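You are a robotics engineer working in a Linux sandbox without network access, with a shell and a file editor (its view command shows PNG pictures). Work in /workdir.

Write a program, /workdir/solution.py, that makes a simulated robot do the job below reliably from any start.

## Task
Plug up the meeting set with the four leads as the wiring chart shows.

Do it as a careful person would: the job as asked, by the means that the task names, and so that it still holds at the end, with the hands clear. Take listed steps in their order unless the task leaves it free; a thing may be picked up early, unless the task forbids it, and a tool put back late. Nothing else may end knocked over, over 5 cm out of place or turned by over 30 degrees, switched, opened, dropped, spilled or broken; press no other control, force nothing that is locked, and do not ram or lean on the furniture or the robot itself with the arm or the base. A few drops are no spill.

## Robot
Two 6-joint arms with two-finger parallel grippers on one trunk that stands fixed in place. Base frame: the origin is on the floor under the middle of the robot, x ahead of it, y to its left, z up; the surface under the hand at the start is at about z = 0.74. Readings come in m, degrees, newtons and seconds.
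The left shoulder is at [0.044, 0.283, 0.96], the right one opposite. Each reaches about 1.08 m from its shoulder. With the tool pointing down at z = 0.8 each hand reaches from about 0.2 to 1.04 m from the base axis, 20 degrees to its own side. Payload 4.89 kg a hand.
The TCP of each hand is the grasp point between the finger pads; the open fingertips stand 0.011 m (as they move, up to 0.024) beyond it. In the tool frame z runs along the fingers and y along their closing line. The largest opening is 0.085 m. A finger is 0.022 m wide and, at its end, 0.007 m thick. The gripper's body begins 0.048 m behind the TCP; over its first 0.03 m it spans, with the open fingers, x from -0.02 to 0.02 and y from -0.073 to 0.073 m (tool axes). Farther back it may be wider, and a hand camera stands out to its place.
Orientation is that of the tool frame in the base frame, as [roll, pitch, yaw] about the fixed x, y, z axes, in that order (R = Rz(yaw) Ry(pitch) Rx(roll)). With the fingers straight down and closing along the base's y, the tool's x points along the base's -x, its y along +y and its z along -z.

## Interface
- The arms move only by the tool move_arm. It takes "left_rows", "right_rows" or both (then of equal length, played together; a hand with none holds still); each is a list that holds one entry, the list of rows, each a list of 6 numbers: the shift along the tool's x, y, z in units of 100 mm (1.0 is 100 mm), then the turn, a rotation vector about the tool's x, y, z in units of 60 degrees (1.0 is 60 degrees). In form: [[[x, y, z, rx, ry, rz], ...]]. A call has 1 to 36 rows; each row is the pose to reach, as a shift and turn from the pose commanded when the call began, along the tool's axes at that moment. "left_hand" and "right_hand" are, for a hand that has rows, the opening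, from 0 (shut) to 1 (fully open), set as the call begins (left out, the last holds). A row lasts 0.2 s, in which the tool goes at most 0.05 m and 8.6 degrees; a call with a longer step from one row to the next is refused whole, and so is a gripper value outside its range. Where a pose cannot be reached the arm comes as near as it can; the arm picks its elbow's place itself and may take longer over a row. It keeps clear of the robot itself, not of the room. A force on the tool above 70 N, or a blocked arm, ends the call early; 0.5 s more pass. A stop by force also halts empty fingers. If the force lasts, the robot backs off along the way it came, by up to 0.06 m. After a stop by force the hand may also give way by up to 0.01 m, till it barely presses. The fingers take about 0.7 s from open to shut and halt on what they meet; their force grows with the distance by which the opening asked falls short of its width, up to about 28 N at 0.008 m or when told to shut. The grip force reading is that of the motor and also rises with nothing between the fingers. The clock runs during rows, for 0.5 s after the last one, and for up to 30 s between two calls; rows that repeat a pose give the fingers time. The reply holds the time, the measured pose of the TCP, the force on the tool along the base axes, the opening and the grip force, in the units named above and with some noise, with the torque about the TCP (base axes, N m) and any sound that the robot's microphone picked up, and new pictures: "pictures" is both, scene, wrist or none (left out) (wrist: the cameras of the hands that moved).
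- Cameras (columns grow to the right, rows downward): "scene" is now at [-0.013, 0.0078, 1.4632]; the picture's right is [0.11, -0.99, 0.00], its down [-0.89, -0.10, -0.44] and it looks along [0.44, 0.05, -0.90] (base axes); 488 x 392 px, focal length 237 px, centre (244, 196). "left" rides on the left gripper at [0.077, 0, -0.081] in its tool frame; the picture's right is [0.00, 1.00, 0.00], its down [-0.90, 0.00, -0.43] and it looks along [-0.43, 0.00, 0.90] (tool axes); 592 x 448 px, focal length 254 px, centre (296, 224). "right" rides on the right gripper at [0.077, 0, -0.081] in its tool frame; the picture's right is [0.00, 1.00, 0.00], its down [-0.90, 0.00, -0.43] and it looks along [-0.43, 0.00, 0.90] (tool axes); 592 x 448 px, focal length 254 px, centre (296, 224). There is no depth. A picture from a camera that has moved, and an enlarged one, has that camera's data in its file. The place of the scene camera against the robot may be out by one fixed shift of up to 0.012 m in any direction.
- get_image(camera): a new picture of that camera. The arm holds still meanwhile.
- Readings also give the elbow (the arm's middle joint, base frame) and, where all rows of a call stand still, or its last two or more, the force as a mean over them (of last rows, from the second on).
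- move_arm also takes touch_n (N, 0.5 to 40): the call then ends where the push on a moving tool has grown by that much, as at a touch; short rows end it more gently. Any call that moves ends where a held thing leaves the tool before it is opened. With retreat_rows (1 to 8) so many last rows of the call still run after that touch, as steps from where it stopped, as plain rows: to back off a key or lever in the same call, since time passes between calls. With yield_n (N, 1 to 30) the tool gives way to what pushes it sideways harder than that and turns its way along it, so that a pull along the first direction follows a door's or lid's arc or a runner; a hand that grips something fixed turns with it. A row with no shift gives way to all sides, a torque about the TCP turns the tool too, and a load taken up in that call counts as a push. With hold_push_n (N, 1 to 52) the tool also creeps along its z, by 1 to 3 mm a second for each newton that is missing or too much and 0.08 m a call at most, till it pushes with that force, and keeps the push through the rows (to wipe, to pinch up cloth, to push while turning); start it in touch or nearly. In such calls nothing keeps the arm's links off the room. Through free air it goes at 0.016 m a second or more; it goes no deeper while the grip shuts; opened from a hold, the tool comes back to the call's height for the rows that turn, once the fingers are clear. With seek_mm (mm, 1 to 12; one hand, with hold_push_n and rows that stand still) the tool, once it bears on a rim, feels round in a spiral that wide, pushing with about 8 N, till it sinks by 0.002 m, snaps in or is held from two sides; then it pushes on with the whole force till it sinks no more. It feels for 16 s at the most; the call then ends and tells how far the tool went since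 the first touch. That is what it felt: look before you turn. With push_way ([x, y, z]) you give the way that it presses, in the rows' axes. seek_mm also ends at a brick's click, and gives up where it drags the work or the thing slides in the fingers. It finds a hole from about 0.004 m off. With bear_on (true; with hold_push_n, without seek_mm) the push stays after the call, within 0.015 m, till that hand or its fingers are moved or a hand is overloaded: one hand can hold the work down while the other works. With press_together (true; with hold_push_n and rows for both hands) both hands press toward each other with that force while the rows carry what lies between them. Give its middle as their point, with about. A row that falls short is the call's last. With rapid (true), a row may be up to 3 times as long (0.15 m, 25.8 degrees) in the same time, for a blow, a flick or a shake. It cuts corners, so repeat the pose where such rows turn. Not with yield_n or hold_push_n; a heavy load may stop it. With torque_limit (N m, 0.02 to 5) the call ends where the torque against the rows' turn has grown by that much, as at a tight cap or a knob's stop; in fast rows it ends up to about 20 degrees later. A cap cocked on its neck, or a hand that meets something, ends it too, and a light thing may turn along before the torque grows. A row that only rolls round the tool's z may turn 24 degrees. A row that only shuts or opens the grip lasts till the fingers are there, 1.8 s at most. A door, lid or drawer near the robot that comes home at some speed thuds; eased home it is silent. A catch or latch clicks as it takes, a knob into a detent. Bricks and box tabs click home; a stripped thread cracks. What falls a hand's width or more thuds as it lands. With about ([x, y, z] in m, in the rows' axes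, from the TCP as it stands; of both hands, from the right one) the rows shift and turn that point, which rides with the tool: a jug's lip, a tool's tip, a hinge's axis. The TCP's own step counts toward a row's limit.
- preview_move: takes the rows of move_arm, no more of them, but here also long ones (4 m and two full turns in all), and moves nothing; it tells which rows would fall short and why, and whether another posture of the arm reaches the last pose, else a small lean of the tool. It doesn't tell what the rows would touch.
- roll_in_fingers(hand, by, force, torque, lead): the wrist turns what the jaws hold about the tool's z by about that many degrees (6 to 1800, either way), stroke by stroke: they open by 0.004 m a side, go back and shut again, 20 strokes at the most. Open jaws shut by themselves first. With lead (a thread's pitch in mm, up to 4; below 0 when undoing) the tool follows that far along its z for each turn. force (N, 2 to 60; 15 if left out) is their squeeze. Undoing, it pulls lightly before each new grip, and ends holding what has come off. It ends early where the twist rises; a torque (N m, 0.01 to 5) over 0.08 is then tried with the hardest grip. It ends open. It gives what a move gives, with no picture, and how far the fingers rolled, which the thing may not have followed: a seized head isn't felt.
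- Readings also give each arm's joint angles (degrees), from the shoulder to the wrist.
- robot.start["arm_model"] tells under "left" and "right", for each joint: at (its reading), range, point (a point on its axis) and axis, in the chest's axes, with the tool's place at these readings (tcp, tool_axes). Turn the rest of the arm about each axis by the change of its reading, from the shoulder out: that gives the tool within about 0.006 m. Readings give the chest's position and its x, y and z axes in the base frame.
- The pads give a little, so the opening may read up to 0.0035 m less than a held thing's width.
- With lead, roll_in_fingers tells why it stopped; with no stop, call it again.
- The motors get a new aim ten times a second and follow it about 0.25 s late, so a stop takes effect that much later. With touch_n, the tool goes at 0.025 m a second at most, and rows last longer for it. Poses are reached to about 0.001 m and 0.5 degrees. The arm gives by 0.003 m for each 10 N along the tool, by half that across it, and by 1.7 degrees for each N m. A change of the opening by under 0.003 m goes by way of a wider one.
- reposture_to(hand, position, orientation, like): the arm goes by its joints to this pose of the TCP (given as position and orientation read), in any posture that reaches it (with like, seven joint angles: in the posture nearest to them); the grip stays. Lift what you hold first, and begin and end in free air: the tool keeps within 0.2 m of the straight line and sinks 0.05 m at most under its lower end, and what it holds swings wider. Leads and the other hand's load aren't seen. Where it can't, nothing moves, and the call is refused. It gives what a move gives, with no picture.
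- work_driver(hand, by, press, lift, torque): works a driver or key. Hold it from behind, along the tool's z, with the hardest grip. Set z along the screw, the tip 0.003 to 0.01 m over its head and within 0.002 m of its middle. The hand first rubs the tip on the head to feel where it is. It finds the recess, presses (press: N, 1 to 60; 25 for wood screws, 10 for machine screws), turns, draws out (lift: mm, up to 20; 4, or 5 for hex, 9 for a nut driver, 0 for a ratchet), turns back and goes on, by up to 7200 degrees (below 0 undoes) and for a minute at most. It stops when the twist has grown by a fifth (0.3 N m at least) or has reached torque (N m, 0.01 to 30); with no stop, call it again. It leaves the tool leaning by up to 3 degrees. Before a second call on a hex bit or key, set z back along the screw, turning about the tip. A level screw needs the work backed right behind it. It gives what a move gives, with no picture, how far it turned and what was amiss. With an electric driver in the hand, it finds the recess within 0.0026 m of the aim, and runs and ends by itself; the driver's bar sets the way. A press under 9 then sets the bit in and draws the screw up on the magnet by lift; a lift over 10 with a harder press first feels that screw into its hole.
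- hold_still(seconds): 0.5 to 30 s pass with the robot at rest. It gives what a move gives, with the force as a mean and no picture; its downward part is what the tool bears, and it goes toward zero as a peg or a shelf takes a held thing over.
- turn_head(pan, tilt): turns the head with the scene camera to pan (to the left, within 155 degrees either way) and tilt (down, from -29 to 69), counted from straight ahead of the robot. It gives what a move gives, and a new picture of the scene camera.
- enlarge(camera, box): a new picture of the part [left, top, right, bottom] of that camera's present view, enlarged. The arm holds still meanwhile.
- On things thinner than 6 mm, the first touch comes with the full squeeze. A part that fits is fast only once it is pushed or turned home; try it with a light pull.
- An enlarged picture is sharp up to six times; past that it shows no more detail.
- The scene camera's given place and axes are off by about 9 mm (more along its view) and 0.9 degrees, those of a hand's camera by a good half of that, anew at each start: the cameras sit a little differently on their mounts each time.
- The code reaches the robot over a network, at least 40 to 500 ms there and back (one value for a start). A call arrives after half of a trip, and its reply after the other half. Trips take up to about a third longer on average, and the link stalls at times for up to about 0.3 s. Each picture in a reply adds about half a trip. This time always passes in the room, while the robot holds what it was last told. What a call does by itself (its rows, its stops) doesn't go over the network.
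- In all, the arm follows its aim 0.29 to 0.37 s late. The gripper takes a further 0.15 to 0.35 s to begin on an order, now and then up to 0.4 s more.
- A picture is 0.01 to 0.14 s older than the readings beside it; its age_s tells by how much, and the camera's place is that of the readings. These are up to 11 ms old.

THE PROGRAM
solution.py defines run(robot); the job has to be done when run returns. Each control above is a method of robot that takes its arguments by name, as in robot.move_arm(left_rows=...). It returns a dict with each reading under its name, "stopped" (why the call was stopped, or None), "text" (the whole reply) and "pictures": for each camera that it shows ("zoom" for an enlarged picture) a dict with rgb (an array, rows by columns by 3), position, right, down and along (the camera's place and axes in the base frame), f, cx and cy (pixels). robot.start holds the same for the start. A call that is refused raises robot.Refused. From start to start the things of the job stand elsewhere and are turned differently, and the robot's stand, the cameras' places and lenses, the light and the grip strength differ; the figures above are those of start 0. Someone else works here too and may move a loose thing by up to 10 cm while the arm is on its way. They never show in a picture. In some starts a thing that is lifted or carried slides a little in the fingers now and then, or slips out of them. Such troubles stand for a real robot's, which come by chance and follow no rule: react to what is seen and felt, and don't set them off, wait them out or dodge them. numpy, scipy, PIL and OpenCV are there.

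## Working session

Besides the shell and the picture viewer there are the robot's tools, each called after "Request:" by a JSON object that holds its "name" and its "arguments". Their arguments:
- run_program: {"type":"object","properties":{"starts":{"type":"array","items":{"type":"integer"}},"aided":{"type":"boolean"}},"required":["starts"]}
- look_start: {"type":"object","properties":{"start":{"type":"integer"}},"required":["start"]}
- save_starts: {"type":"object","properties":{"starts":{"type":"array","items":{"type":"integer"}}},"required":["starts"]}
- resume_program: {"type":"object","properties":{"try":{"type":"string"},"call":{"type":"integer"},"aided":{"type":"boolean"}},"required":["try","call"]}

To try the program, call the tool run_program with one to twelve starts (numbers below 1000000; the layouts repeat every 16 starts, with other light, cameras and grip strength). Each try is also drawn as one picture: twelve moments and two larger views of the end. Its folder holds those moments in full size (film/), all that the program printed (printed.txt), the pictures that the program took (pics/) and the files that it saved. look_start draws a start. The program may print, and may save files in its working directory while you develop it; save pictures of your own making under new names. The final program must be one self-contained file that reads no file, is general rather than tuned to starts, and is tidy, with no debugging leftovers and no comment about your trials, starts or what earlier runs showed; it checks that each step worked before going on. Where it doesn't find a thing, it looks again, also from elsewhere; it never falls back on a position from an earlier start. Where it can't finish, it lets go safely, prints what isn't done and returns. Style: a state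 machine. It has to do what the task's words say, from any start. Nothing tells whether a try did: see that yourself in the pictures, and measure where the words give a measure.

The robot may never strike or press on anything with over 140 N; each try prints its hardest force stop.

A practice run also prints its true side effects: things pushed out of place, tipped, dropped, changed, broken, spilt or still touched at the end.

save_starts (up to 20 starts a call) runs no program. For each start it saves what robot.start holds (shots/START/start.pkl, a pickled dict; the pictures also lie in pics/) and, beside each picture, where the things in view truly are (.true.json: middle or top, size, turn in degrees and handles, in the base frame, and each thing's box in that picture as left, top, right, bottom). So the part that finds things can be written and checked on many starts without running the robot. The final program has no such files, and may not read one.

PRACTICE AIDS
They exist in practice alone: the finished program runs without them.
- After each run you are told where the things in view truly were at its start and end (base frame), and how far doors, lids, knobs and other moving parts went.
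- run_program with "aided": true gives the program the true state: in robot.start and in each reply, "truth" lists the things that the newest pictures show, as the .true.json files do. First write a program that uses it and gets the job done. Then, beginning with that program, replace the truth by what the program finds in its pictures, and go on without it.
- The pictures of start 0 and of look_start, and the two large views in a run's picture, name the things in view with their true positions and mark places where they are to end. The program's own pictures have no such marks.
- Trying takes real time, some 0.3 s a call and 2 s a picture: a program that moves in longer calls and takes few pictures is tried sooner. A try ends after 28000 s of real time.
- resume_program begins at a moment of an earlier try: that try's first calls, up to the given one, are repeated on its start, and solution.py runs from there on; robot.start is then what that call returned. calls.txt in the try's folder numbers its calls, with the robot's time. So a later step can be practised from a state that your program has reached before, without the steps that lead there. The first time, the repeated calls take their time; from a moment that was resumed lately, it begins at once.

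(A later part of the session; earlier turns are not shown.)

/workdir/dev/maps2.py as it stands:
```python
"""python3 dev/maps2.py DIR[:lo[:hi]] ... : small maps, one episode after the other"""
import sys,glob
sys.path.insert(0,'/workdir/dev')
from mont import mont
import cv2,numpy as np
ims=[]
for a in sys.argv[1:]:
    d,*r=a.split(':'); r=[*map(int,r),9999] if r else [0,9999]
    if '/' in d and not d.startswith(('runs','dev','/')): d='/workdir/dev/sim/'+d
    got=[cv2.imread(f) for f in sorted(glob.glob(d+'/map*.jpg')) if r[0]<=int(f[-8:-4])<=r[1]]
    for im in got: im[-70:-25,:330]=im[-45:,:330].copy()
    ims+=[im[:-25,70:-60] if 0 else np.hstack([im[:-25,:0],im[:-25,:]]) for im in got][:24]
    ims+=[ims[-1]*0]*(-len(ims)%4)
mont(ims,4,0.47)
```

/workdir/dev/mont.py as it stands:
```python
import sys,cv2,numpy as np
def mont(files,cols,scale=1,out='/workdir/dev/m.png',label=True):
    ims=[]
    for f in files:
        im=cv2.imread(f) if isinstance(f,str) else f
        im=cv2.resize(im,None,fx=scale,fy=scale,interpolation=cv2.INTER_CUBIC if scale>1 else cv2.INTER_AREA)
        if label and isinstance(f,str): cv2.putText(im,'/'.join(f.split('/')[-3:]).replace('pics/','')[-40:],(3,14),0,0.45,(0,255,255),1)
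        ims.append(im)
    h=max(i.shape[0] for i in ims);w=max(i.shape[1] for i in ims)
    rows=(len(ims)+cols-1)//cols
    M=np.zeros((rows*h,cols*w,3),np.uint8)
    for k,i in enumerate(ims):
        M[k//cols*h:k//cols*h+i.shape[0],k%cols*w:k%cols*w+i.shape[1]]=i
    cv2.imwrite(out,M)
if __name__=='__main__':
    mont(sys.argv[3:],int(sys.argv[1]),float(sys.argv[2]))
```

View /workdir/dev/m.png

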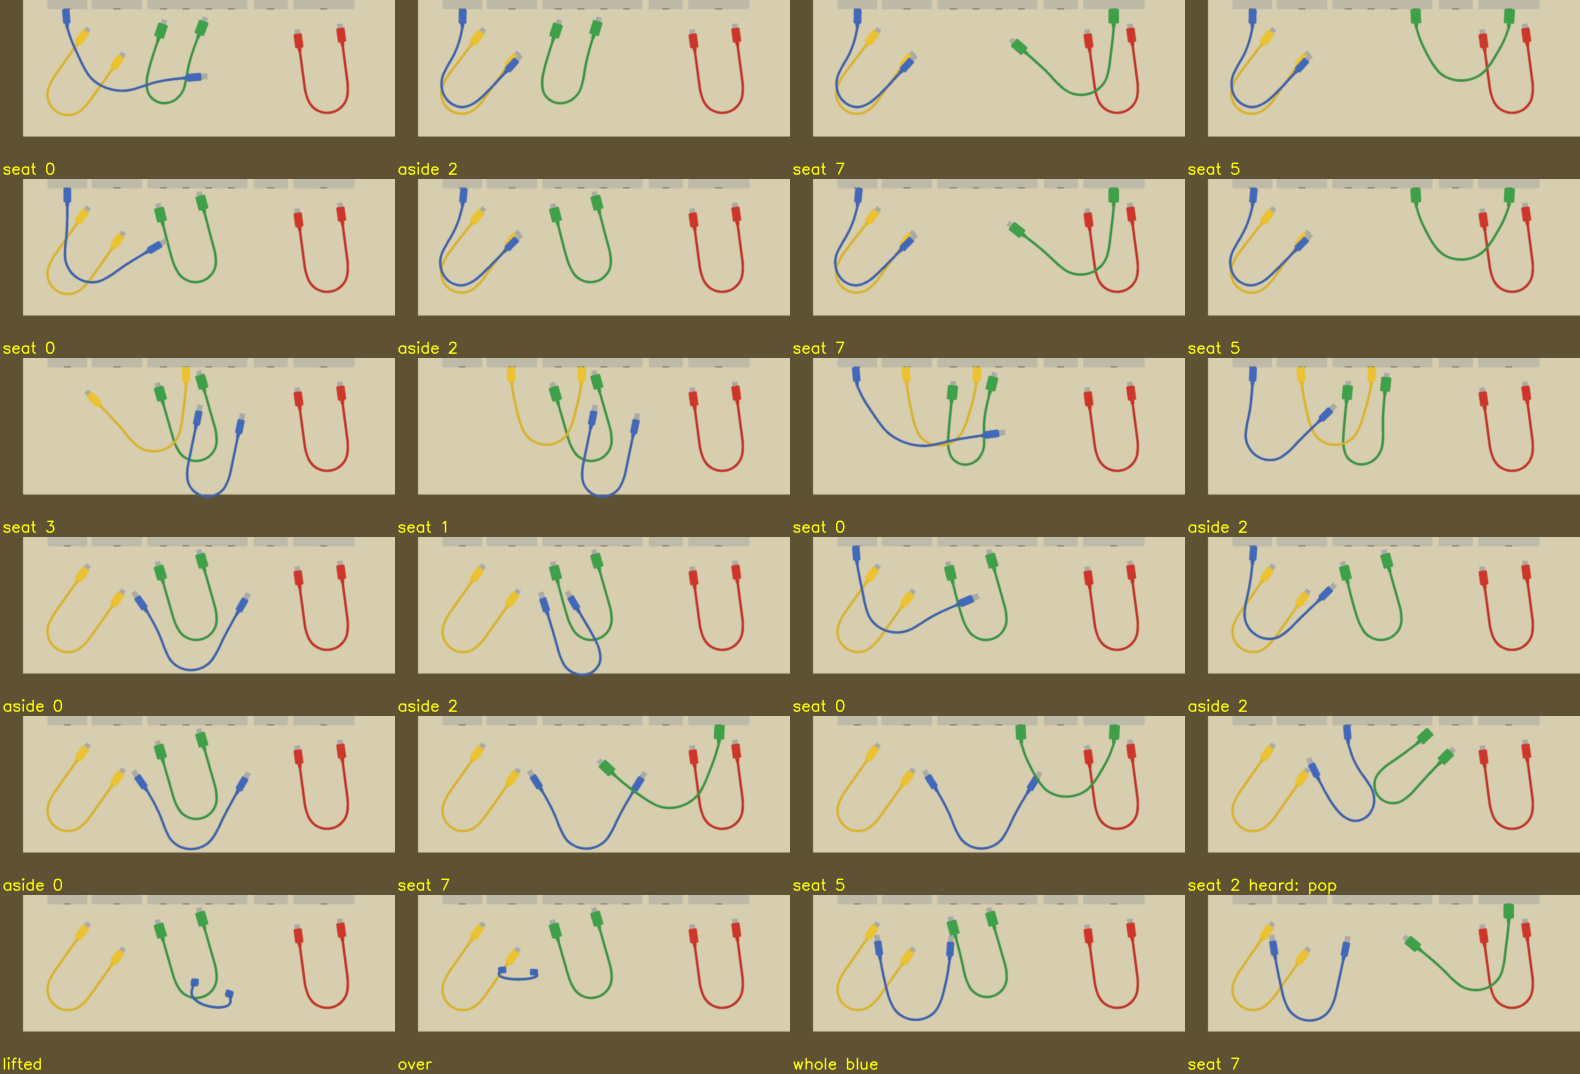

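```bash
cd /workdir && grep -E '#(15[6-9]|160|22[2-6]|40[2-9]|41[01]) ' runs/030_start57/log.txt | cut -c1-230; tail -3 dev/sim/n0b.txt; grep -m3 -B12 'no loose end' dev/sim/n0/s1022/log.txt | tail -13 | cut -c1-200; python3 dev/maps2.py n0/s1022:100:200 n0/s1008:100:330
```

```text
    #156 t303.9 r n2 [-134.4  -33.2   -4.6] [179.8, 13.4, 98.9] F[ 0.7 -0.2  0. ] w28.1 g0 touch_n=7.00
    #157 t305.8 r n4 [-134.4  -33.2   -4.5] [179.8, 13.4, 98.9] F[-0.   0.1  0.1] w20.8 g30 right_hand=0.00
    #158 t312.0 r n27 [ -51.8 -266.7   22.2] [-179.6, 15.0, 179.8] F[ 0.3  0.7 -0.4] w21.1 g30  | heard: pop
    #159 enlarge right
    #160 t313.6 r n3 [ -37.5 -266.7   22. ] [179.4, 14.5, -179.7] F[ 0.1  0.7 -0.9] w21.1 g30 
    #222 t427.4 l n2 [-108.5  154.1   -1.8] [-179.7, 11.0, -116.1] F[1.4 1.  1.1] w22.1 g0 touch_n=7.00
    #223 t429.7 l n4 [-108.2  154.2   -1.3] [-179.6, 11.0, -116.1] F[1.4 0.4 1.6] w15.2 g30 left_hand=0.00
    #224 t434.4 l n20 [-55.  273.7  21.4] [179.9, 15.1, 179.9] F[ 0.3 -0.  -0.3] w15.7 g30  | heard: pop, pop
    #225 enlarge left
    #226 t436.9 l n5 [-47.5 274.8  24.4] [177.0, -0.5, 179.6] F[ 0.   0.1 -0.2] w15.7 g30 
    #402 preview ok
  plan #402 FREE 5 green [-45.  49. -26.] [37.5  0.   0. ] right 0.0 yaw 94 
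    #403 t722.2 r n22 [-69.7 -50.7  12.4] [-180.0, -0.1, -85.3] F[ 0.  -0.6  0.3] w15.7 g0 right_hand=0.19
    #404 t723.9 r n2 [-66.  -49.6  -7.1] [180.0, -0.1, -85.7] F[ 0.4 -0.4 -1. ] w15.7 g0 touch_n=7.00
    #405 t726.0 r n4 [-66.1 -49.6  -7.2] [180.0, -0.1, -85.9] F[-0.2  0.1 -0.1] w2.4 g30 right_hand=0.00
    #406 t731.4 r n23 [-171.2 -167.8   10.8] [179.9, 0.2, -134.3] F[ 0.   1.3 -0.1] w2.4 g30  | heard: pop
    #407 t732.9 r n2 [-170.5 -169.    -3.8] [179.9, 0.2, -134.8] F[0.3 0.3 0.4] w2.4 g30 touch_n=6.00
    #408 t734.8 r n4 [-170.5 -168.9   -3.8] [-179.8, -0.2, -134.8] F[ 0.  -0.   0.1] w11.6 g0 right_hand=0.13
    #409 t736.1 r n3 [-175.2 -168.8   26.1] [-179.8, -0.2, -134.8] F[-0.4 -0.3  0. ] w11.6 g0 
    #410 t741.1 r n21 [-267.  -614.5  305.9] [179.8, -0.3, 180.0] F[ 0.5  0.2 -1. ] w11.6 g0  | heard: pop, thud, thud
    #411 t745.2 l n17 [-50.7 169.  261.4] [-179.9, -10.2, -179.9] F[ 0.2 -1.   0.2] w24.1 g0 r n17 [ -48.9 -169.5  260.3] [179.9, -9.7, 179.8] F[-0.   0.2 -0.1] w11.6 g0 
1045 ok home 8 rounds 11 troubles 1 free 0 aside 2 pops 0 slips 1 cpu 83 steps 34023 
1046 ok home 8 rounds 10 troubles 0 free 0 aside 2 pops 0 slips 0 cpu 67 steps 29762 
1047 ok home 8 rounds 10 troubles 1 free 0 aside 1 pops 0 slips 0 cpu 69 steps 29806 
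      fit green [-15.2 -70.7   0.7] [ 2.9 -1.7 -1. ] share 0.94  change [-0.2  1.3  0.7] [-1.  -1.8  2.9]
    #220 enlarge right
      fit red [ -15.6 -156.8    0.5] [-3.9  0.7 -0.5] share 0.97  change [-0.6 -1.8  0.5] [-0.5  0.7 -3.9]
    #221 enlarge right
      fit green [ -15.8 -268.7    0.4] [-4.1  0.6  3.2] share 0.97  change [-0.8 -1.7  0.4] [ 3.2  0.5 -4.1]
    #222 enlarge left
    #223 enlarge right
    #224 t230.0 l n16 [-319.4  665.2  308. ] [-180.0, 0.0, 180.0] F[0. 0. 0.] w23.9 g0 r n16 [-319.4 -714.8  308. ] [-180.0, 0.0, -180.0] F[0. 0. 0.] w25.9 g0 
CHOOSE (t=230)
  seated [0, 2, 3, 4, 5, 6, 7]
  end 1 yellow [-24.  258.  -26.5] [22.5  0.   0. ]
  costs [(3.0, '1')] ['y<b'] taking {1: np.float64(1.4)}
  !!  choose no loose end can be taken
```

View /workdir/dev/m.png

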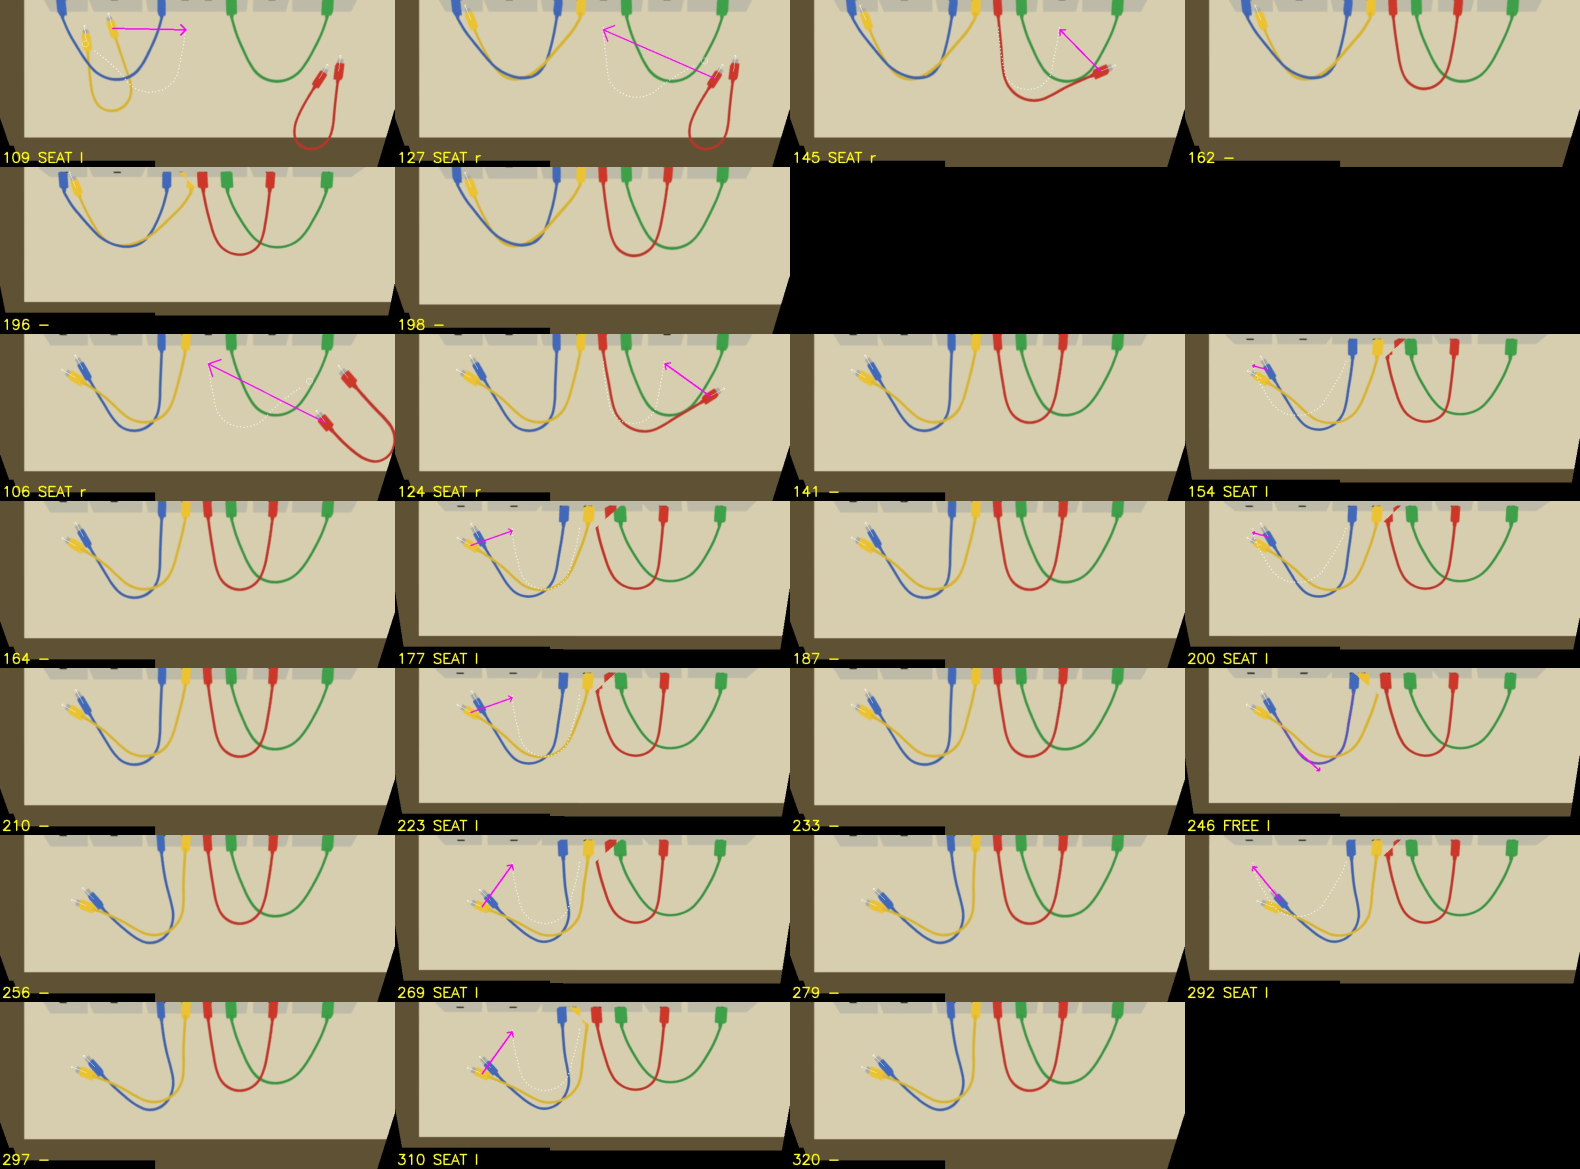

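```bash
cd /workdir && wc -l src/*.py && cat src/a_head.py && cat src/f_plan.py
```

```text
  185 src/a_head.py
  139 src/b_rig.py
   99 src/c_set.py
  267 src/d_plugs.py
   33 src/e_chart.py
  522 src/f_plan.py
  403 src/g_job.py
 1648 total
"""Plug up the meeting set: four leads, eight sockets, as the wiring chart shows.

Lengths are in metres and angles in degrees unless a name says otherwise.
"""
import itertools
from collections import Counter
from contextlib import suppress
from dataclasses import dataclass, replace
from enum import Enum, auto
from functools import cache, cached_property

import cv2
import numpy as np
from scipy import ndimage
from scipy.optimize import least_squares
from scipy.spatial.transform import Rotation
from scipy.special import ndtr

# ---------------------------------------------------------------- the robot

HANDS = ("left", "right")
SIDE = {"left": 1.0, "right": -1.0}
UP = np.array([0.0, 0.0, 1.0])
FULL_OPENING = 0.085
FINGER_REACH = 0.0245          # from the TCP to the ends of nearly shut fingers
FINGER_HALF_WIDTH = 0.011
WRIST_BEHIND = 0.242           # from the TCP back to the middle of the wrist
CAMERA_ON_TOOL = np.array([0.077, 0.0, -0.081])
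CAMERA_AXES_ON_TOOL = np.array([[0.0, -0.9027, -0.4303], [1.0, 0.0, 0.0], [0.0, -0.4303, 0.9027]])
NOMINAL_TABLE = 0.74

# ---------------------------------------------------------------- the meeting set

SOCKET_HEIGHT = 0.032          # above the table
# Along the row of devices from the middle of the hub, from left to right.
SOCKET_PLACES = np.array([0.275, 0.170, 0.072, 0.024, -0.024, -0.072, -0.155, -0.267])
SOCKET_NAMES = ("network box", "speaker", "hub port 1", "hub port 2", "hub port 3", "hub port 4",
                "camera", "screen")
COLOURS = ("blue", "yellow", "red", "green")


class Trouble(Exception):
    """A step did not work."""


# ---------------------------------------------------------------- geometry

def turn(axis, degrees):
    return cv2.Rodrigues(np.radians(degrees) * np.eye(3)["xyz".index(axis)])[0]


def wrap(degrees):
    return (degrees + 180.0) % 360.0 - 180.0


def heading(degrees):
    return np.array([np.cos(np.radians(degrees)), np.sin(np.radians(degrees)), 0.0 * degrees])


TOOL_DOWN = np.diag([-1.0, 1.0, -1.0])


@dataclass(frozen=True)
class Pose:
    """A pose of the tool. At yaw 0 its camera is on the robot's side and looks ahead; a lean
    takes the wrist back toward that side; a roll tips the closing line out of the level."""
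    place: np.ndarray
    yaw: float = 0.0
    lean: float = 0.0
    roll: float = 0.0

    @cached_property
    def axes(self):
        return turn("z", self.yaw) @ turn("x", self.roll) @ turn("y", -self.lean) @ TOOL_DOWN

    @property
    def angles(self):
        return np.array([self.yaw, self.lean, self.roll])

    def shifted(self, by):
        return replace(self, place=self.place + by)

    def at_height(self, z):
        return replace(self, place=np.array([self.place[0], self.place[1], z]))

    def steps_to(self, other, stride, swing):
        """Even steps, no longer than these, that end at another pose."""
        shift, twist = other.place - self.place, other.angles - self.angles
        count = int(np.ceil(max(1.0, np.linalg.norm(shift) / stride, np.abs(twist).sum() / swing)))
        return [Pose(self.place + shift * k / count, *(self.angles + twist * k / count)) for k in range(1, count + 1)]

    @staticmethod
    def from_axes(place, axes, near_yaw):
        yaw, roll, pitch = Rotation.from_matrix(axes @ TOOL_DOWN).as_euler("ZXY", degrees=True)
        return Pose(np.array(place, float), near_yaw + wrap(yaw - near_yaw), -pitch, roll)


class View:
    """A picture with its camera. `fault` is the camera's error in its own axes: shift (3),
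    turn in radians (3) and share of the focal length."""

    def __init__(self, picture, fault=np.zeros(7)):
        self.picture = picture
        self.rgb = np.asarray(picture["rgb"])
        left, _, right = np.linalg.svd(np.stack([picture[k] for k in ("right", "down", "along")], 1))
        axes = left @ right
        self.place = np.asarray(picture["position"]) + axes @ fault[:3]
        self.axes = axes @ Rotation.from_rotvec(fault[3:6]).as_matrix()
        self.focal = picture["f"] * (1.0 + fault[6])
        self.centre = np.array([picture["cx"], picture["cy"]], float)
        self.size = np.array(self.rgb.shape[1::-1])

    @cached_property
    def tints(self):
        """For each lead's colour, how much each pixel has it: about 1 on the lead, 0 on grey things."""
        rgb = cv2.GaussianBlur(self.rgb.astype(np.float32), (0, 0), 0.7)
        sparse = rgb[::3, ::3]
        pale = sparse.min(2)
        r, g, b = cv2.split(rgb / (np.median(sparse[pale >= np.percentile(pale, 70)], 0) + 1.0))
        excess = {"blue": np.minimum(b - g, b - r) / 0.42,
                  "yellow": (np.minimum(r, g) - b - 0.7 * np.maximum(g - r, 0) - 0.09) / 0.46,
                  "red": np.minimum(r - g, r - b) / 0.54,
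                  "green": np.minimum(g - r, 1.4 * (g - b)) / 0.48}
        light = np.maximum(np.maximum(r, g), b) + 0.1
        return {colour: np.clip(amount / light, 0.0, 1.0) for colour, amount in excess.items()}

    def project(self, points):
        local = (np.asarray(points) - self.place) @ self.axes
        return self.centre + self.focal * local[..., :2] / np.maximum(local[..., 2:], 1e-4)

    def ray(self, pixels):
        flat = (np.asarray(pixels, float) - self.centre) / self.focal
        return np.concatenate([flat, np.ones_like(flat[..., :1])], -1) @ self.axes.T

    def on_level(self, pixels, z):
        ray = self.ray(pixels)
        return self.place + ray * (z - self.place[2]) / ray[..., 2:]

    def margin(self, pixels):
        """How far these pixels lie inside the picture."""
        return np.minimum(pixels, self.size - pixels).min(-1)

    def sample(self, image, pixels):
        """The values of an image of this view at a two-dimensional array of pixel places."""
        grid = np.clip(pixels - 0.5, -1e4, 1e4).astype(np.float32)
        return cv2.remap(image, grid[..., 0], grid[..., 1], cv2.INTER_LINEAR, borderMode=cv2.BORDER_REPLICATE)

    def box_round(self, points):
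        """The box, of the picture's own shape, to enlarge so that it holds these points."""
        pixels = self.project(points).reshape(-1, 2)
        low, high = pixels.min(0), pixels.max(0)
        half = self.size / 2 * np.clip(((high - low) / self.size).max(), 1 / 6, 1.0)
        middle = np.clip((low + high) / 2, half, self.size - half)
        return [float(v) for v in (*(middle - half), *(middle + half))]


def box_corners(low, high):
    return np.array(list(itertools.product(*zip(low, high))), float)


@dataclass(frozen=True)
class Row:
    """The frame of the devices: the origin is on the hub's face amid its sockets, x runs into
    the faces and y to the left."""
    origin: np.ndarray
    yaw: float

    @cached_property
    def axes(self):
        return turn("z", self.yaw)

    @property
    def table(self):
        return self.origin[2] - SOCKET_HEIGHT

    def to_base(self, local):
        return self.origin + np.asarray(local, float) @ self.axes.T

    def to_local(self, points):
        return (np.asarray(points) - self.origin) @ self.axes

    def sockets(self):
        return self.to_base(np.outer(SOCKET_PLACES, [0.0, 1.0, 0.0]))


# ---------------------------------------------------------------- planning

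PARK = {hand: Pose(np.array([0.28, 0.69 * SIDE[hand], 1.08])) for hand in HANDS}
TRAVEL_HEIGHT = 0.19           # of the TCP above the table: the fingers clear every device
LOOK_GAP = 0.020               # from a plug's tip to its socket while both are measured
PUSH_GAP = 0.007               # and as the push begins
PLAY = 0.0035                  # between an open finger and a plug
PINCH_OPENING = 0.016          # of the fingers over a cable
BLOCKED = 3.0                  # the cost of a plug that the fingers cannot get at
IN_THE_WAY = 1.2               # and of one that there is still time to set aside

# In the row's frame: the least x, the least and greatest y, and the top of what stands there.
FIXTURES = ((0.000, -0.340, 0.320, 0.030),      # the devices' boxes
            (0.004, -0.193, -0.117, 0.117),     # the camera
            (0.009, -0.330, -0.204, 0.055),     # the screen's foot
            (0.030, -0.330, -0.204, 0.095),     # the screen
            (0.110, -0.450, 0.450, 0.240))      # the chart
FREE_TABLE = np.array([[-0.258, -0.375], [0.0, 0.335]])


def on_table(row, point):
    local = row.to_local(point)[:2]
    return bool(np.all((local > FREE_TABLE[0]) & (local < FREE_TABLE[1])))


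def aim(target, yaw, lean, distance):
    """The pose in which a hand's camera looks straight at a point from this far."""
    axes = Pose(np.zeros(3), yaw, lean).axes
    camera = target - distance * (axes @ CAMERA_AXES_ON_TOOL)[:, 2]
    return Pose(camera - axes @ CAMERA_ON_TOOL, yaw, lean)


def plug_at(row, socket, colour, gap=None):
    """A plug in line with a socket: home, or with its tip this far before the face."""
    plug = Plug(colour, row.sockets()[socket], row.axes)
    return replace(plug, place=plug.along(-BODY_LENGTH / 2 if gap is None else -plug.nose - gap))


def grip_on(plug, lean, row, near_yaw):
    """The pose that takes a plug by its narrow sides, leaning this much against its axis."""
    yaw, dip, _ = plug.angles
    pose = Pose(plug.along(-0.002), near_yaw + wrap(yaw - near_yaw), lean - np.clip(dip, -15.0, 15.0))
    pose = pose.shifted((0.003 - FINGER_REACH) * pose.axes[:, 2])
    lowest = pose.place[2] + FINGER_REACH * pose.axes[2, 2] - FINGER_HALF_WIDTH * abs(pose.axes[2, 0])
    return pose.shifted(UP * max(0.0, row.table + 0.0012 - lowest))


def pose_that_brings(plug, pose, goal):
    """The pose that brings a plug, now held at `pose`, to `goal`."""
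    swing = goal.axes @ plug.axes.T
    return Pose.from_axes(goal.place + swing @ (pose.place - plug.place), swing @ pose.axes, goal.angles[0])


def between_fingers(plug, pose):
    """A plug as the shut fingers set it: midway between them and square to them."""
    across = pose.axes[:, 1]
    forward = plug.axes[:, 0] - (plug.axes[:, 0] @ across) * across
    forward /= np.linalg.norm(forward)
    place = plug.place - ((plug.place - pose.place) @ across) * across
    return Plug(plug.colour, place, np.stack([forward, across, np.cross(forward, across)], 1))


def carry_path(plug, grip, row, goal, run_up=0.0):
    """Poses that draw a held plug ahead by `run_up`, lift it, take it over the other leads and
    lower it to `goal`."""
    height = row.table + np.clip(0.05 + 0.25 * np.linalg.norm(goal.place - plug.place), 0.06, 0.11)
    ahead, slide = row.axes[:, 0], run_up * (heading(plug.angles[0]) + 0.15 * UP)
    end = pose_that_brings(plug, grip, goal)
    room = 0.05 + 0.045 * min(1.0, abs(grip.yaw - row.yaw) / 70.0)
    drawn = [grip.shifted(0.003 * UP), grip.shifted(0.003 * UP + slide)] if run_up else []
    lifted = grip.shifted(slide + UP * max(0.01, height - (plug.place + slide)[2]))
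    backed = lifted.shifted(-ahead * max(0.0, row.to_local(plug.place + slide)[0] + room))
    over = end.shifted(UP * (height - goal.place[2]) - ahead * max(0.0, row.to_local(goal.place)[0] + room))
    return [*drawn, lifted, backed, over, end]


def bent_cable(start, place, side, yaw=None):
    """How a springy cable runs that leaves the plug `start`, curls to one side (1 is the left)
    and ends in a plug at `place`, which is free to turn unless its yaw is given. Gives points
    along the cable and that plug's heading."""
    links = np.append(np.full(LINKS // 2, 2 * CABLE_LENGTH / LINKS), TAIL)
    curl = np.clip(90.0 + np.degrees((np.cumsum(links) - (links + CABLE_LENGTH) / 2) / BEND_RADIUS), 0.0, 180.0)
    root, at_rest = start.along(-TAIL), start.angles[0] + 180.0 - side * curl
    bends = np.eye(len(links)) - np.eye(len(links), k=-1)
    clamp = np.eye(len(links))[-1] * (yaw is not None)

    def misses(angles):
        reach = root + links @ heading(angles).T - place
        return np.concatenate([bends @ (angles - at_rest), 10000.0 * reach[:2], [clamp @ wrap(angles - (yaw or 0.0))]])

    def slopes(angles):
        return np.vstack([bends, np.radians(10000.0) * links * heading(angles + 90.0)[:2], clamp])

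    angles = least_squares(misses, at_rest, slopes, method="lm", ftol=1e-4).x
    halves = np.repeat((links * heading(angles)).T[:-1] / 2, 2, axis=0)
    return root + np.cumsum(np.vstack([np.zeros(3), halves]), 0), angles[-1]


def gaps_between(points, others):
    """For each point, the level distance to the nearest of the others."""
    return np.linalg.norm(points[:, None, :2] - others[:, :2], axis=2).min(1)


def crossings(curve, other):
    """The numbers of the links at which a curve crosses another, seen from above."""
    def straddled(one, two):
        spans, offsets = np.diff(one, axis=0)[:, None], two - one[:-1, None]
        return np.diff(spans[..., 0] * offsets[..., 1] > spans[..., 1] * offsets[..., 0], axis=1)

    return np.nonzero(straddled(curve, other) & straddled(other, curve).T)[0]


def way_along(curve):
    return np.concatenate([[0.0], np.cumsum(np.linalg.norm(np.diff(curve, axis=0), axis=1))])


def headings_along(curve):
    """The heading at each point of a curve, without jumps of a full turn."""
    ways = np.gradient(ndimage.uniform_filter1d(curve, 3, axis=0, mode="nearest"), axis=0)
    return np.degrees(np.unwrap(np.arctan2(ways[:, 1], ways[:, 0])))


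def arrival(cable, point):
    """The number of the point in a cable's last third that is nearest to a point, and their gap."""
    gaps = gaps_between(cable, point[None]) + (np.arange(len(cable)) < 2 * LINKS / 3)
    return gaps.argmin(), gaps.min()


def led_to(plug, cable):
    """The plug, turned round if its own cable arrives at what seemed to be its tip."""
    k, gap = arrival(cable, plug.place)
    wrong = gap < 0.04 and abs(wrap(headings_along(cable)[k] - plug.angles[0])) > 130.0
    return replace(plug, axes=plug.axes * [-1.0, -1.0, 1.0]) if wrong else plug


def finger_marks(place, yaw, inner, outer):
    """Points of the table to both sides of a line, under fingers that come down astride it."""
    across = np.linspace(inner, outer, 6)
    return place + level_points(np.linspace(-0.013, 0.010, 9), [*across, *-across]) @ turn("z", yaw).T


def crowding(plug, table, play):
    """The shares of the places beside a plug, where the fingers come down, and of its top that
    something else lies on."""
    near, far = (finger_marks(plug.place, plug.angles[0], plug.width / 2 + inner, plug.width / 2 + play + 0.008)
                 for inner in (0.002, 0.006))
    top = plug.to_base(level_points(np.linspace(-0.014, 0.020, 12), np.linspace(-0.006, 0.006, 5)))
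    own = np.mean(table.at(table.tints[plug.colour], far) > 0.45)
    return table.cover(near, but=plug.colour) + 2.0 * own, table.cover(top, but=plug.colour)


def tethered(pose, root, length):
    """The pose, brought in so that its fingertips are no farther than this from a point."""
< truncated lines 348-474 >
...ace - home.place) @ row.axes
    drawn = np.interp(np.linalg.norm(gap), (0.19, 0.24), (0.0, 1.0))
    place = partner.place + drawn * row.axes @ ([0.5 * gap[0] - 0.037, 0.215 * side, gap[2]] - gap)
    cable, yaw = bent_cable(home, place, side)
    plugs = {socket: home, other: lying(lead.colour, place, yaw, row)}
    return Lead(lead.colour, plugs, frozenset([other]), cable[::-side], 0.010 + 0.012 * drawn)


def after_both(row, colour, left, right):
    """How a lead will lie once both of its plugs are home."""
    plugs = {socket: plug_at(row, socket, colour) for socket in (left, right)}
    return Lead(colour, plugs, frozenset(), bent_cable(plugs[left], plugs[right].place, -1, row.yaw)[0], 0.008)


class Forecast:
    """A search through the orders in which the loose plugs can be taken home. A state is the
    leads as they lie and the set of pairs of colours whose first lies under its second."""

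    def __init__(self, row, done):
        self.row = row
        self.seated = cache(lambda lead, socket: after_first(row, lead, socket) if len(lead.loose) > 1 else done[lead.colour])
        self.meetings = cache(lambda lead, other: len(crossings(lead.line, other.line)))
        self.own_cost = cache(lambda lead, socket: awkwardness(row, socket, lead))
        self.pair_cost = cache(self.pair_cost)
        self.orders = cache(self.orders)

    def pair_cost(self, socket, lead, after, other, under):
        return (IN_THE_WAY * hindrance(self.row, lead.plugs[socket], lead.doubt, other) + 0.25 * (len(other.loose) == 1)
                + entanglement(socket, lead, after, other, under))

    def step(self, leads, pile, socket, lead, after):
        """What the other leads add to the cost of moving a plug, and the state that follows."""
        cost, others, pile = 0.0, leads - {lead}, set(pile)
        for other in others:
            below, above = (lead.colour, other.colour), (other.colour, lead.colour)
            cost += self.pair_cost(socket, lead, after, other, below in pile)
            kept = self.meetings(lead, other) if below in pile else 0
            pile -= {above} if after.loose and self.meetings(after, other) else {above, below}
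            if other.loose and self.meetings(after, other) > kept:
                pile.add(above)
        return cost, others | {after}, frozenset(pile)

    def orders(self, leads, pile):
        """For each plug that could be next, the cost of the best order that begins with it and
        that order's sockets; the cheapest first."""
        found = []
        for lead in leads:
            for socket in lead.loose:
                cost, *state = self.step(leads, pile, socket, lead, self.seated(lead, socket))
                rest, sockets = (self.orders(*state) or [(0.0, ())])[0]
                found.append((cost + self.own_cost(lead, socket) + rest, (socket, *sockets)))
        return sorted(found)


class Desk:
    """What is known of the leads, and what is best done with them next."""
    EASY = 1.2                 # the greatest cost of taking a plug that counts as lying open

    def __init__(self, row, wiring):
        self.row, self.wiring = row, wiring
        self.pairs = {colour: [k for k, wanted in enumerate(wiring) if wanted == colour] for colour in COLOURS}
        self.done = {colour: after_both(row, colour, *pair) for colour, pair in self.pairs.items()}
        self.seated = set()
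        self.map = None
        self.ends = []
        self.leads = {}
        self.pile = frozenset()
        self.forecast = None
        self.setbacks = []
        self.moves = Counter()

    def seated_plugs(self):
        return [plug_at(self.row, socket, self.wiring[socket]) for socket in self.seated]

    def update(self, views):
        """Find the loose plugs, the run of each lead whose plugs are both seen, and which of
        these lies under which."""
        self.map, self.forecast = TableMap(views, self.row), Forecast(self.row, self.done)
        self.ends, self.leads = [], {}
        for colour, pair in self.pairs.items():
            free = [k for k in pair if k not in self.seated]
            loose = [plug for plug in self.map.plugs(colour, self.seated_plugs()) if on_table(self.row, plug.place)][:len(free)]
            if loose and len(free) == 2:
                headings = headings_along(self.map.cable_from(loose[0]))
                free = free if headings[-1] > headings[0] else free[::-1]
            plugs = {k: plug_at(self.row, k, colour) for k in pair if k in self.seated} | dict(zip(free, loose))
            if loose and len(free) == 1:
                plugs[free[0]] = led_to(loose[0], self.map.cable_from(plugs[sum(pair) - free[0]]))
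            self.ends += [End(colour, k, plugs.get(k), plugs.get(sum(pair) - k), sum(pair) - k) for k in free]
            if len(plugs) == 2:
                cable = self.map.cable_from(plugs[pair[0]]) if pair[1] in free else self.map.cable_from(plugs[pair[1]])[::-1]
                self.leads[colour] = Lead(colour, plugs, frozenset(free), cable)
        self.pile = frozenset((lead.colour, other.colour) for lead, other in itertools.permutations(self.leads.values(), 2)
                              if lead.loose and self.map.covers(other.colour, lead.cable))

    def orders(self):
        return self.forecast.orders(frozenset(self.leads.values()), self.pile)

    def clear(self, points, margin=0.002):
        """Whether these points keep off the devices and out from under the plugs that are home."""
        seated = [(-TAIL - 0.022, *(SOCKET_PLACES[k] + PLUG_SIZES[self.wiring[k]][0] * np.array([-0.5, 0.5])), 0.007)
                  for k in self.seated]
        front, right, left, top = np.array([*FIXTURES, *seated]).T
        x, y, z = self.row.to_local(points).T[..., None]
        return not np.any((x > front - margin) & (y > right - margin) & (y < left + margin) & (z < top + margin))

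    def fits(self, poses, opening):
        """Whether a hand can go through these poses."""
        steps = [step for one, other in zip(poses, poses[1:]) for step in one.steps_to(other, 0.02, 15.0)]
        return all(self.clear(hand_points(pose, opening)) for pose in (poses[0], *steps))

    def run_up(self, plug, grip):
        """How far to draw a plug ahead before lifting it, so that a lead that lies across its
        cable does not lodge behind its boot."""
        cable = self.map.cable_from(plug)
        covered = [way for way, link in zip(way_along(cable), zip(cable, cable[1:]))
                   if self.map.cover(np.linspace(*link, 4), but=plug.colour)]
        for way in np.arange(0.06 - min(covered, default=1.0), 0.01, -0.005):
            slide = way * heading(plug.angles[0])
            tip = plug.along(plug.nose) + slide
            if on_table(self.row, tip) and self.clear([tip], 0.015) and self.fits([grip.shifted(slide)], plug.width + 2 * PLAY):
                return way
        return 0.0

    def note_setback(self, plan):
        self.setbacks.append((plan.work is Work.FREE, plan.end.socket, plan.grip.place))

    def setbacks_at(self, end, place, by_cable=False):
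        return sum(by_cable == was_cable and end.socket == socket and np.linalg.norm((place - there)[:2]) < 0.02
                   for was_cable, socket, there in self.setbacks)

    def taking_cost(self, end):
        beside, over = crowding(end.plug, self.map, PLAY + 0.0015)
        return 7.0 * beside + 20.0 * over + 1.1 * self.setbacks_at(end, end.plug.place) ** 2

    def regrets(self):
        """For each end of the leads that are seen whole: how much more the job costs if it is next."""
        costs = {sockets[0]: cost for cost, sockets in self.orders()}
        ends = [end for end in self.ends if end.socket in costs]
        for first, end in itertools.permutations(ends, 2):
            costs[first.socket] += (BLOCKED - IN_THE_WAY) * self.blocking(first, end) * (first.colour != end.colour)
        return {socket: cost - self.orders()[0][0] for socket, cost in costs.items()}

    def easy_plans(self):
        """What can be done with the plugs that lie open, the most promising first."""
        regrets = self.regrets()
        taking = {end.socket: self.taking_cost(end) for end in self.ends if end.socket in regrets}
        ready = [end for end in self.ends if taking.get(end.socket, np.inf) < self.EASY]
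        options = [(regrets[end.socket], Plan(Work.SEAT, end)) for end in ready]
        for end in ready:
            threats = [other.socket for other in ready if other is not end and self.blocking(other, end) > 0.35]
            options += self.ways_aside(end, threats) if threats and not self.moves[end.socket] else []
        options = [(cost + taking[plan.end.socket], plan) for cost, plan in options if cost < min(regrets.values()) + 2.0]
        return [plan for _, plan in sorted(options, key=lambda option: option[0])]

    def blocking(self, first, end):
        """The chance that an end's plug is out of the fingers' reach once another is home."""
        if first.colour == end.colour:
            return shading(self.row, first.socket, end.plug.place, 0.008)
        return hindrance(self.row, end.plug, 0.004, self.forecast.seated(self.leads[first.colour], first.socket))

    def ways_aside(self, end, threats):
        """Plans that move a plug, without stirring other leads, before one of these sockets gets
        its plug; each with the cost of all that follows."""
        lead, leads = self.leads[end.colour], frozenset(self.leads.values())
        for spot, cable in itertools.islice(self.free_spots(end, end.plug.place), 8):
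            after = Lead(end.colour, lead.plugs | {end.socket: spot}, lead.loose, cable[::-end.outward], 0.008)
            route = np.array([end.plug.place, spot.place])
            stir = sum(entanglement(end.socket, lead, after, other, (end.colour, other.colour) in self.pile)
                       + len(crossings(route, other.line)) for other in leads - {lead})
            if stir < 0.3:
                cost, *state = self.forecast.step(leads, self.pile, end.socket, lead, after)
                cost += min(rest for rest, sockets in self.forecast.orders(*state) if sockets[0] in threats)
                yield 0.5 + 7.0 * way_along(route)[-1] + cost - self.orders()[0][0], Plan(Work.SET_ASIDE, end, goal=spot)

    def hard_plans(self):
        """Everything else that could be done, the most promising first."""
        regrets = self.regrets()
        least = min(regrets.values(), default=0.0)
        options = [(self.taking_cost(end) + regrets.get(end.socket, least) - least, Plan(Work.SEAT, end))
                   for end in self.ends if end.plug]
        options += [(1.5 + 0.7 * self.moves[end.socket] + cost, Plan(Work.FREE, end, grip, path))
                    for end in self.ends if end.partner for cost, grip, path in self.pinches(end)]
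        return [plan for _, plan in sorted(options, key=lambda option: option[0])]

    def free_spots(self, end, start):
        """Places to lay an end's plug on where it can be taken again, the best first, each with
        the way that its cable will run."""
        partner = end.partner or plug_at(self.row, end.partner_socket, end.colour)
        anchor = self.row.to_local(partner.place)
        clearing = level_points(np.linspace(-0.03, 0.03, 13), np.linspace(-0.03, 0.03, 13))
        done = [lead for colour, lead in self.done.items() if colour != end.colour]
        spots = []
        for x, y in itertools.product(np.arange(-0.17, -0.06, 0.02), np.arange(-0.32, 0.30, 0.015)):
            spot = lying(end.colour, self.row.to_base([x, y, 0.0]), self.row.yaw, self.row)
            gap = end.outward * (y - anchor[1])
            if gap > 0.04 and np.hypot(x - anchor[0], gap) < (0.24 if end.partner_socket in self.seated else 0.19):
                cost = (25.0 * self.map.cover(spot.place + clearing, but=end.colour)
                        + BLOCKED * sum(hindrance(self.row, spot, 0.008, lead) for lead in done)
                        + 7.0 * np.linalg.norm((spot.place - start)[:2]) + 25.0 * max(0.0, 0.085 - gap))
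                spots.append((cost, spot.place))
        given = [start]
        for _, place in sorted(spots, key=lambda item: item[0]):
            if gaps_between(place[None], np.array(given))[0] > 0.028:
                given.append(place)
                cable, yaw = bent_cable(partner, place, end.outward)
                yield lying(end.colour, place, yaw, self.row), cable

    def pinches(self, end):
        """Ways to draw an end's plug into the open by its cable: their cost, the pose that
        pinches the cable and the poses that follow."""
        cable = self.map.cable_from(end.partner)
        way, headings = way_along(cable), headings_along(cable)
        length = CABLE_LENGTH
        if end.plug:
            k, gap = arrival(cable, end.plug.along(-TAIL))
            length = way[k] + gap if gap < 0.04 else length
        lays = [laid for _, laid in itertools.islice(self.free_spots(end, cable[-1]), 14)]
        low = self.row.table + FINGER_REACH + 0.0008
        for k in np.flatnonzero((way > 0.10) & (way < length - 0.010)):
            place, rest = cable[k], length - way[k]
            own = self.map.at(self.map.tints[end.colour], cable[k - 1:k + 2]).min()
            beside = self.map.cover(finger_marks(place, headings[k], 0.0055, PINCH_OPENING / 2 + 0.008))
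            across = self.map.cover(cable[k - 2:k + 3], but=end.colour)
            if own < 0.4 or beside > 0.02 or across or not on_table(self.row, place) or self.setbacks_at(end, place, True):
                continue
            slack = max(0.8 * way[k], np.linalg.norm(place - cable[0]))
            for rank, laid in enumerate(lays):
                laid_way, laid_headings = way_along(laid), headings_along(laid)
                j = np.abs(laid_way[-1] - laid_way - rest).argmin()
                swing = (laid_headings[j] - laid_headings[0]) - (headings[k] - headings[0])
                swing += wrap(laid_headings[j] - headings[k] - swing)
                yaw = wrap(2.0 * headings[k] + swing) / 2 - swing / 2
                grip, goal = Pose(place, yaw).at_height(low), Pose(laid[j], yaw + swing).at_height(low + 0.003)
                drawn = grip.shifted(0.008 * UP - 0.025 * heading(headings[k]))
                route = np.linspace([place, drawn.place], [drawn.place, goal.place], 20).reshape(-1, 1, 3)
                crossed = self.map.cover(route + level_points(*np.linspace([-0.011] * 2, 0.011, 5).T), but=end.colour) > 0.0
                high = low + (0.035 if crossed else 0.015)
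                path = [grip.shifted(0.006 * UP), drawn, drawn.at_height(high), goal.at_height(high), goal]
                cost = 14.0 * rest + 0.1 * rank + 2.0 * crossed + 60.0 * max(0.0, 0.045 - np.linalg.norm(goal.place[:2] - place[:2]))
                if on_table(self.row, goal.place):
                    yield cost, grip, [tethered(pose, cable[0], slack) for pose in path]
```

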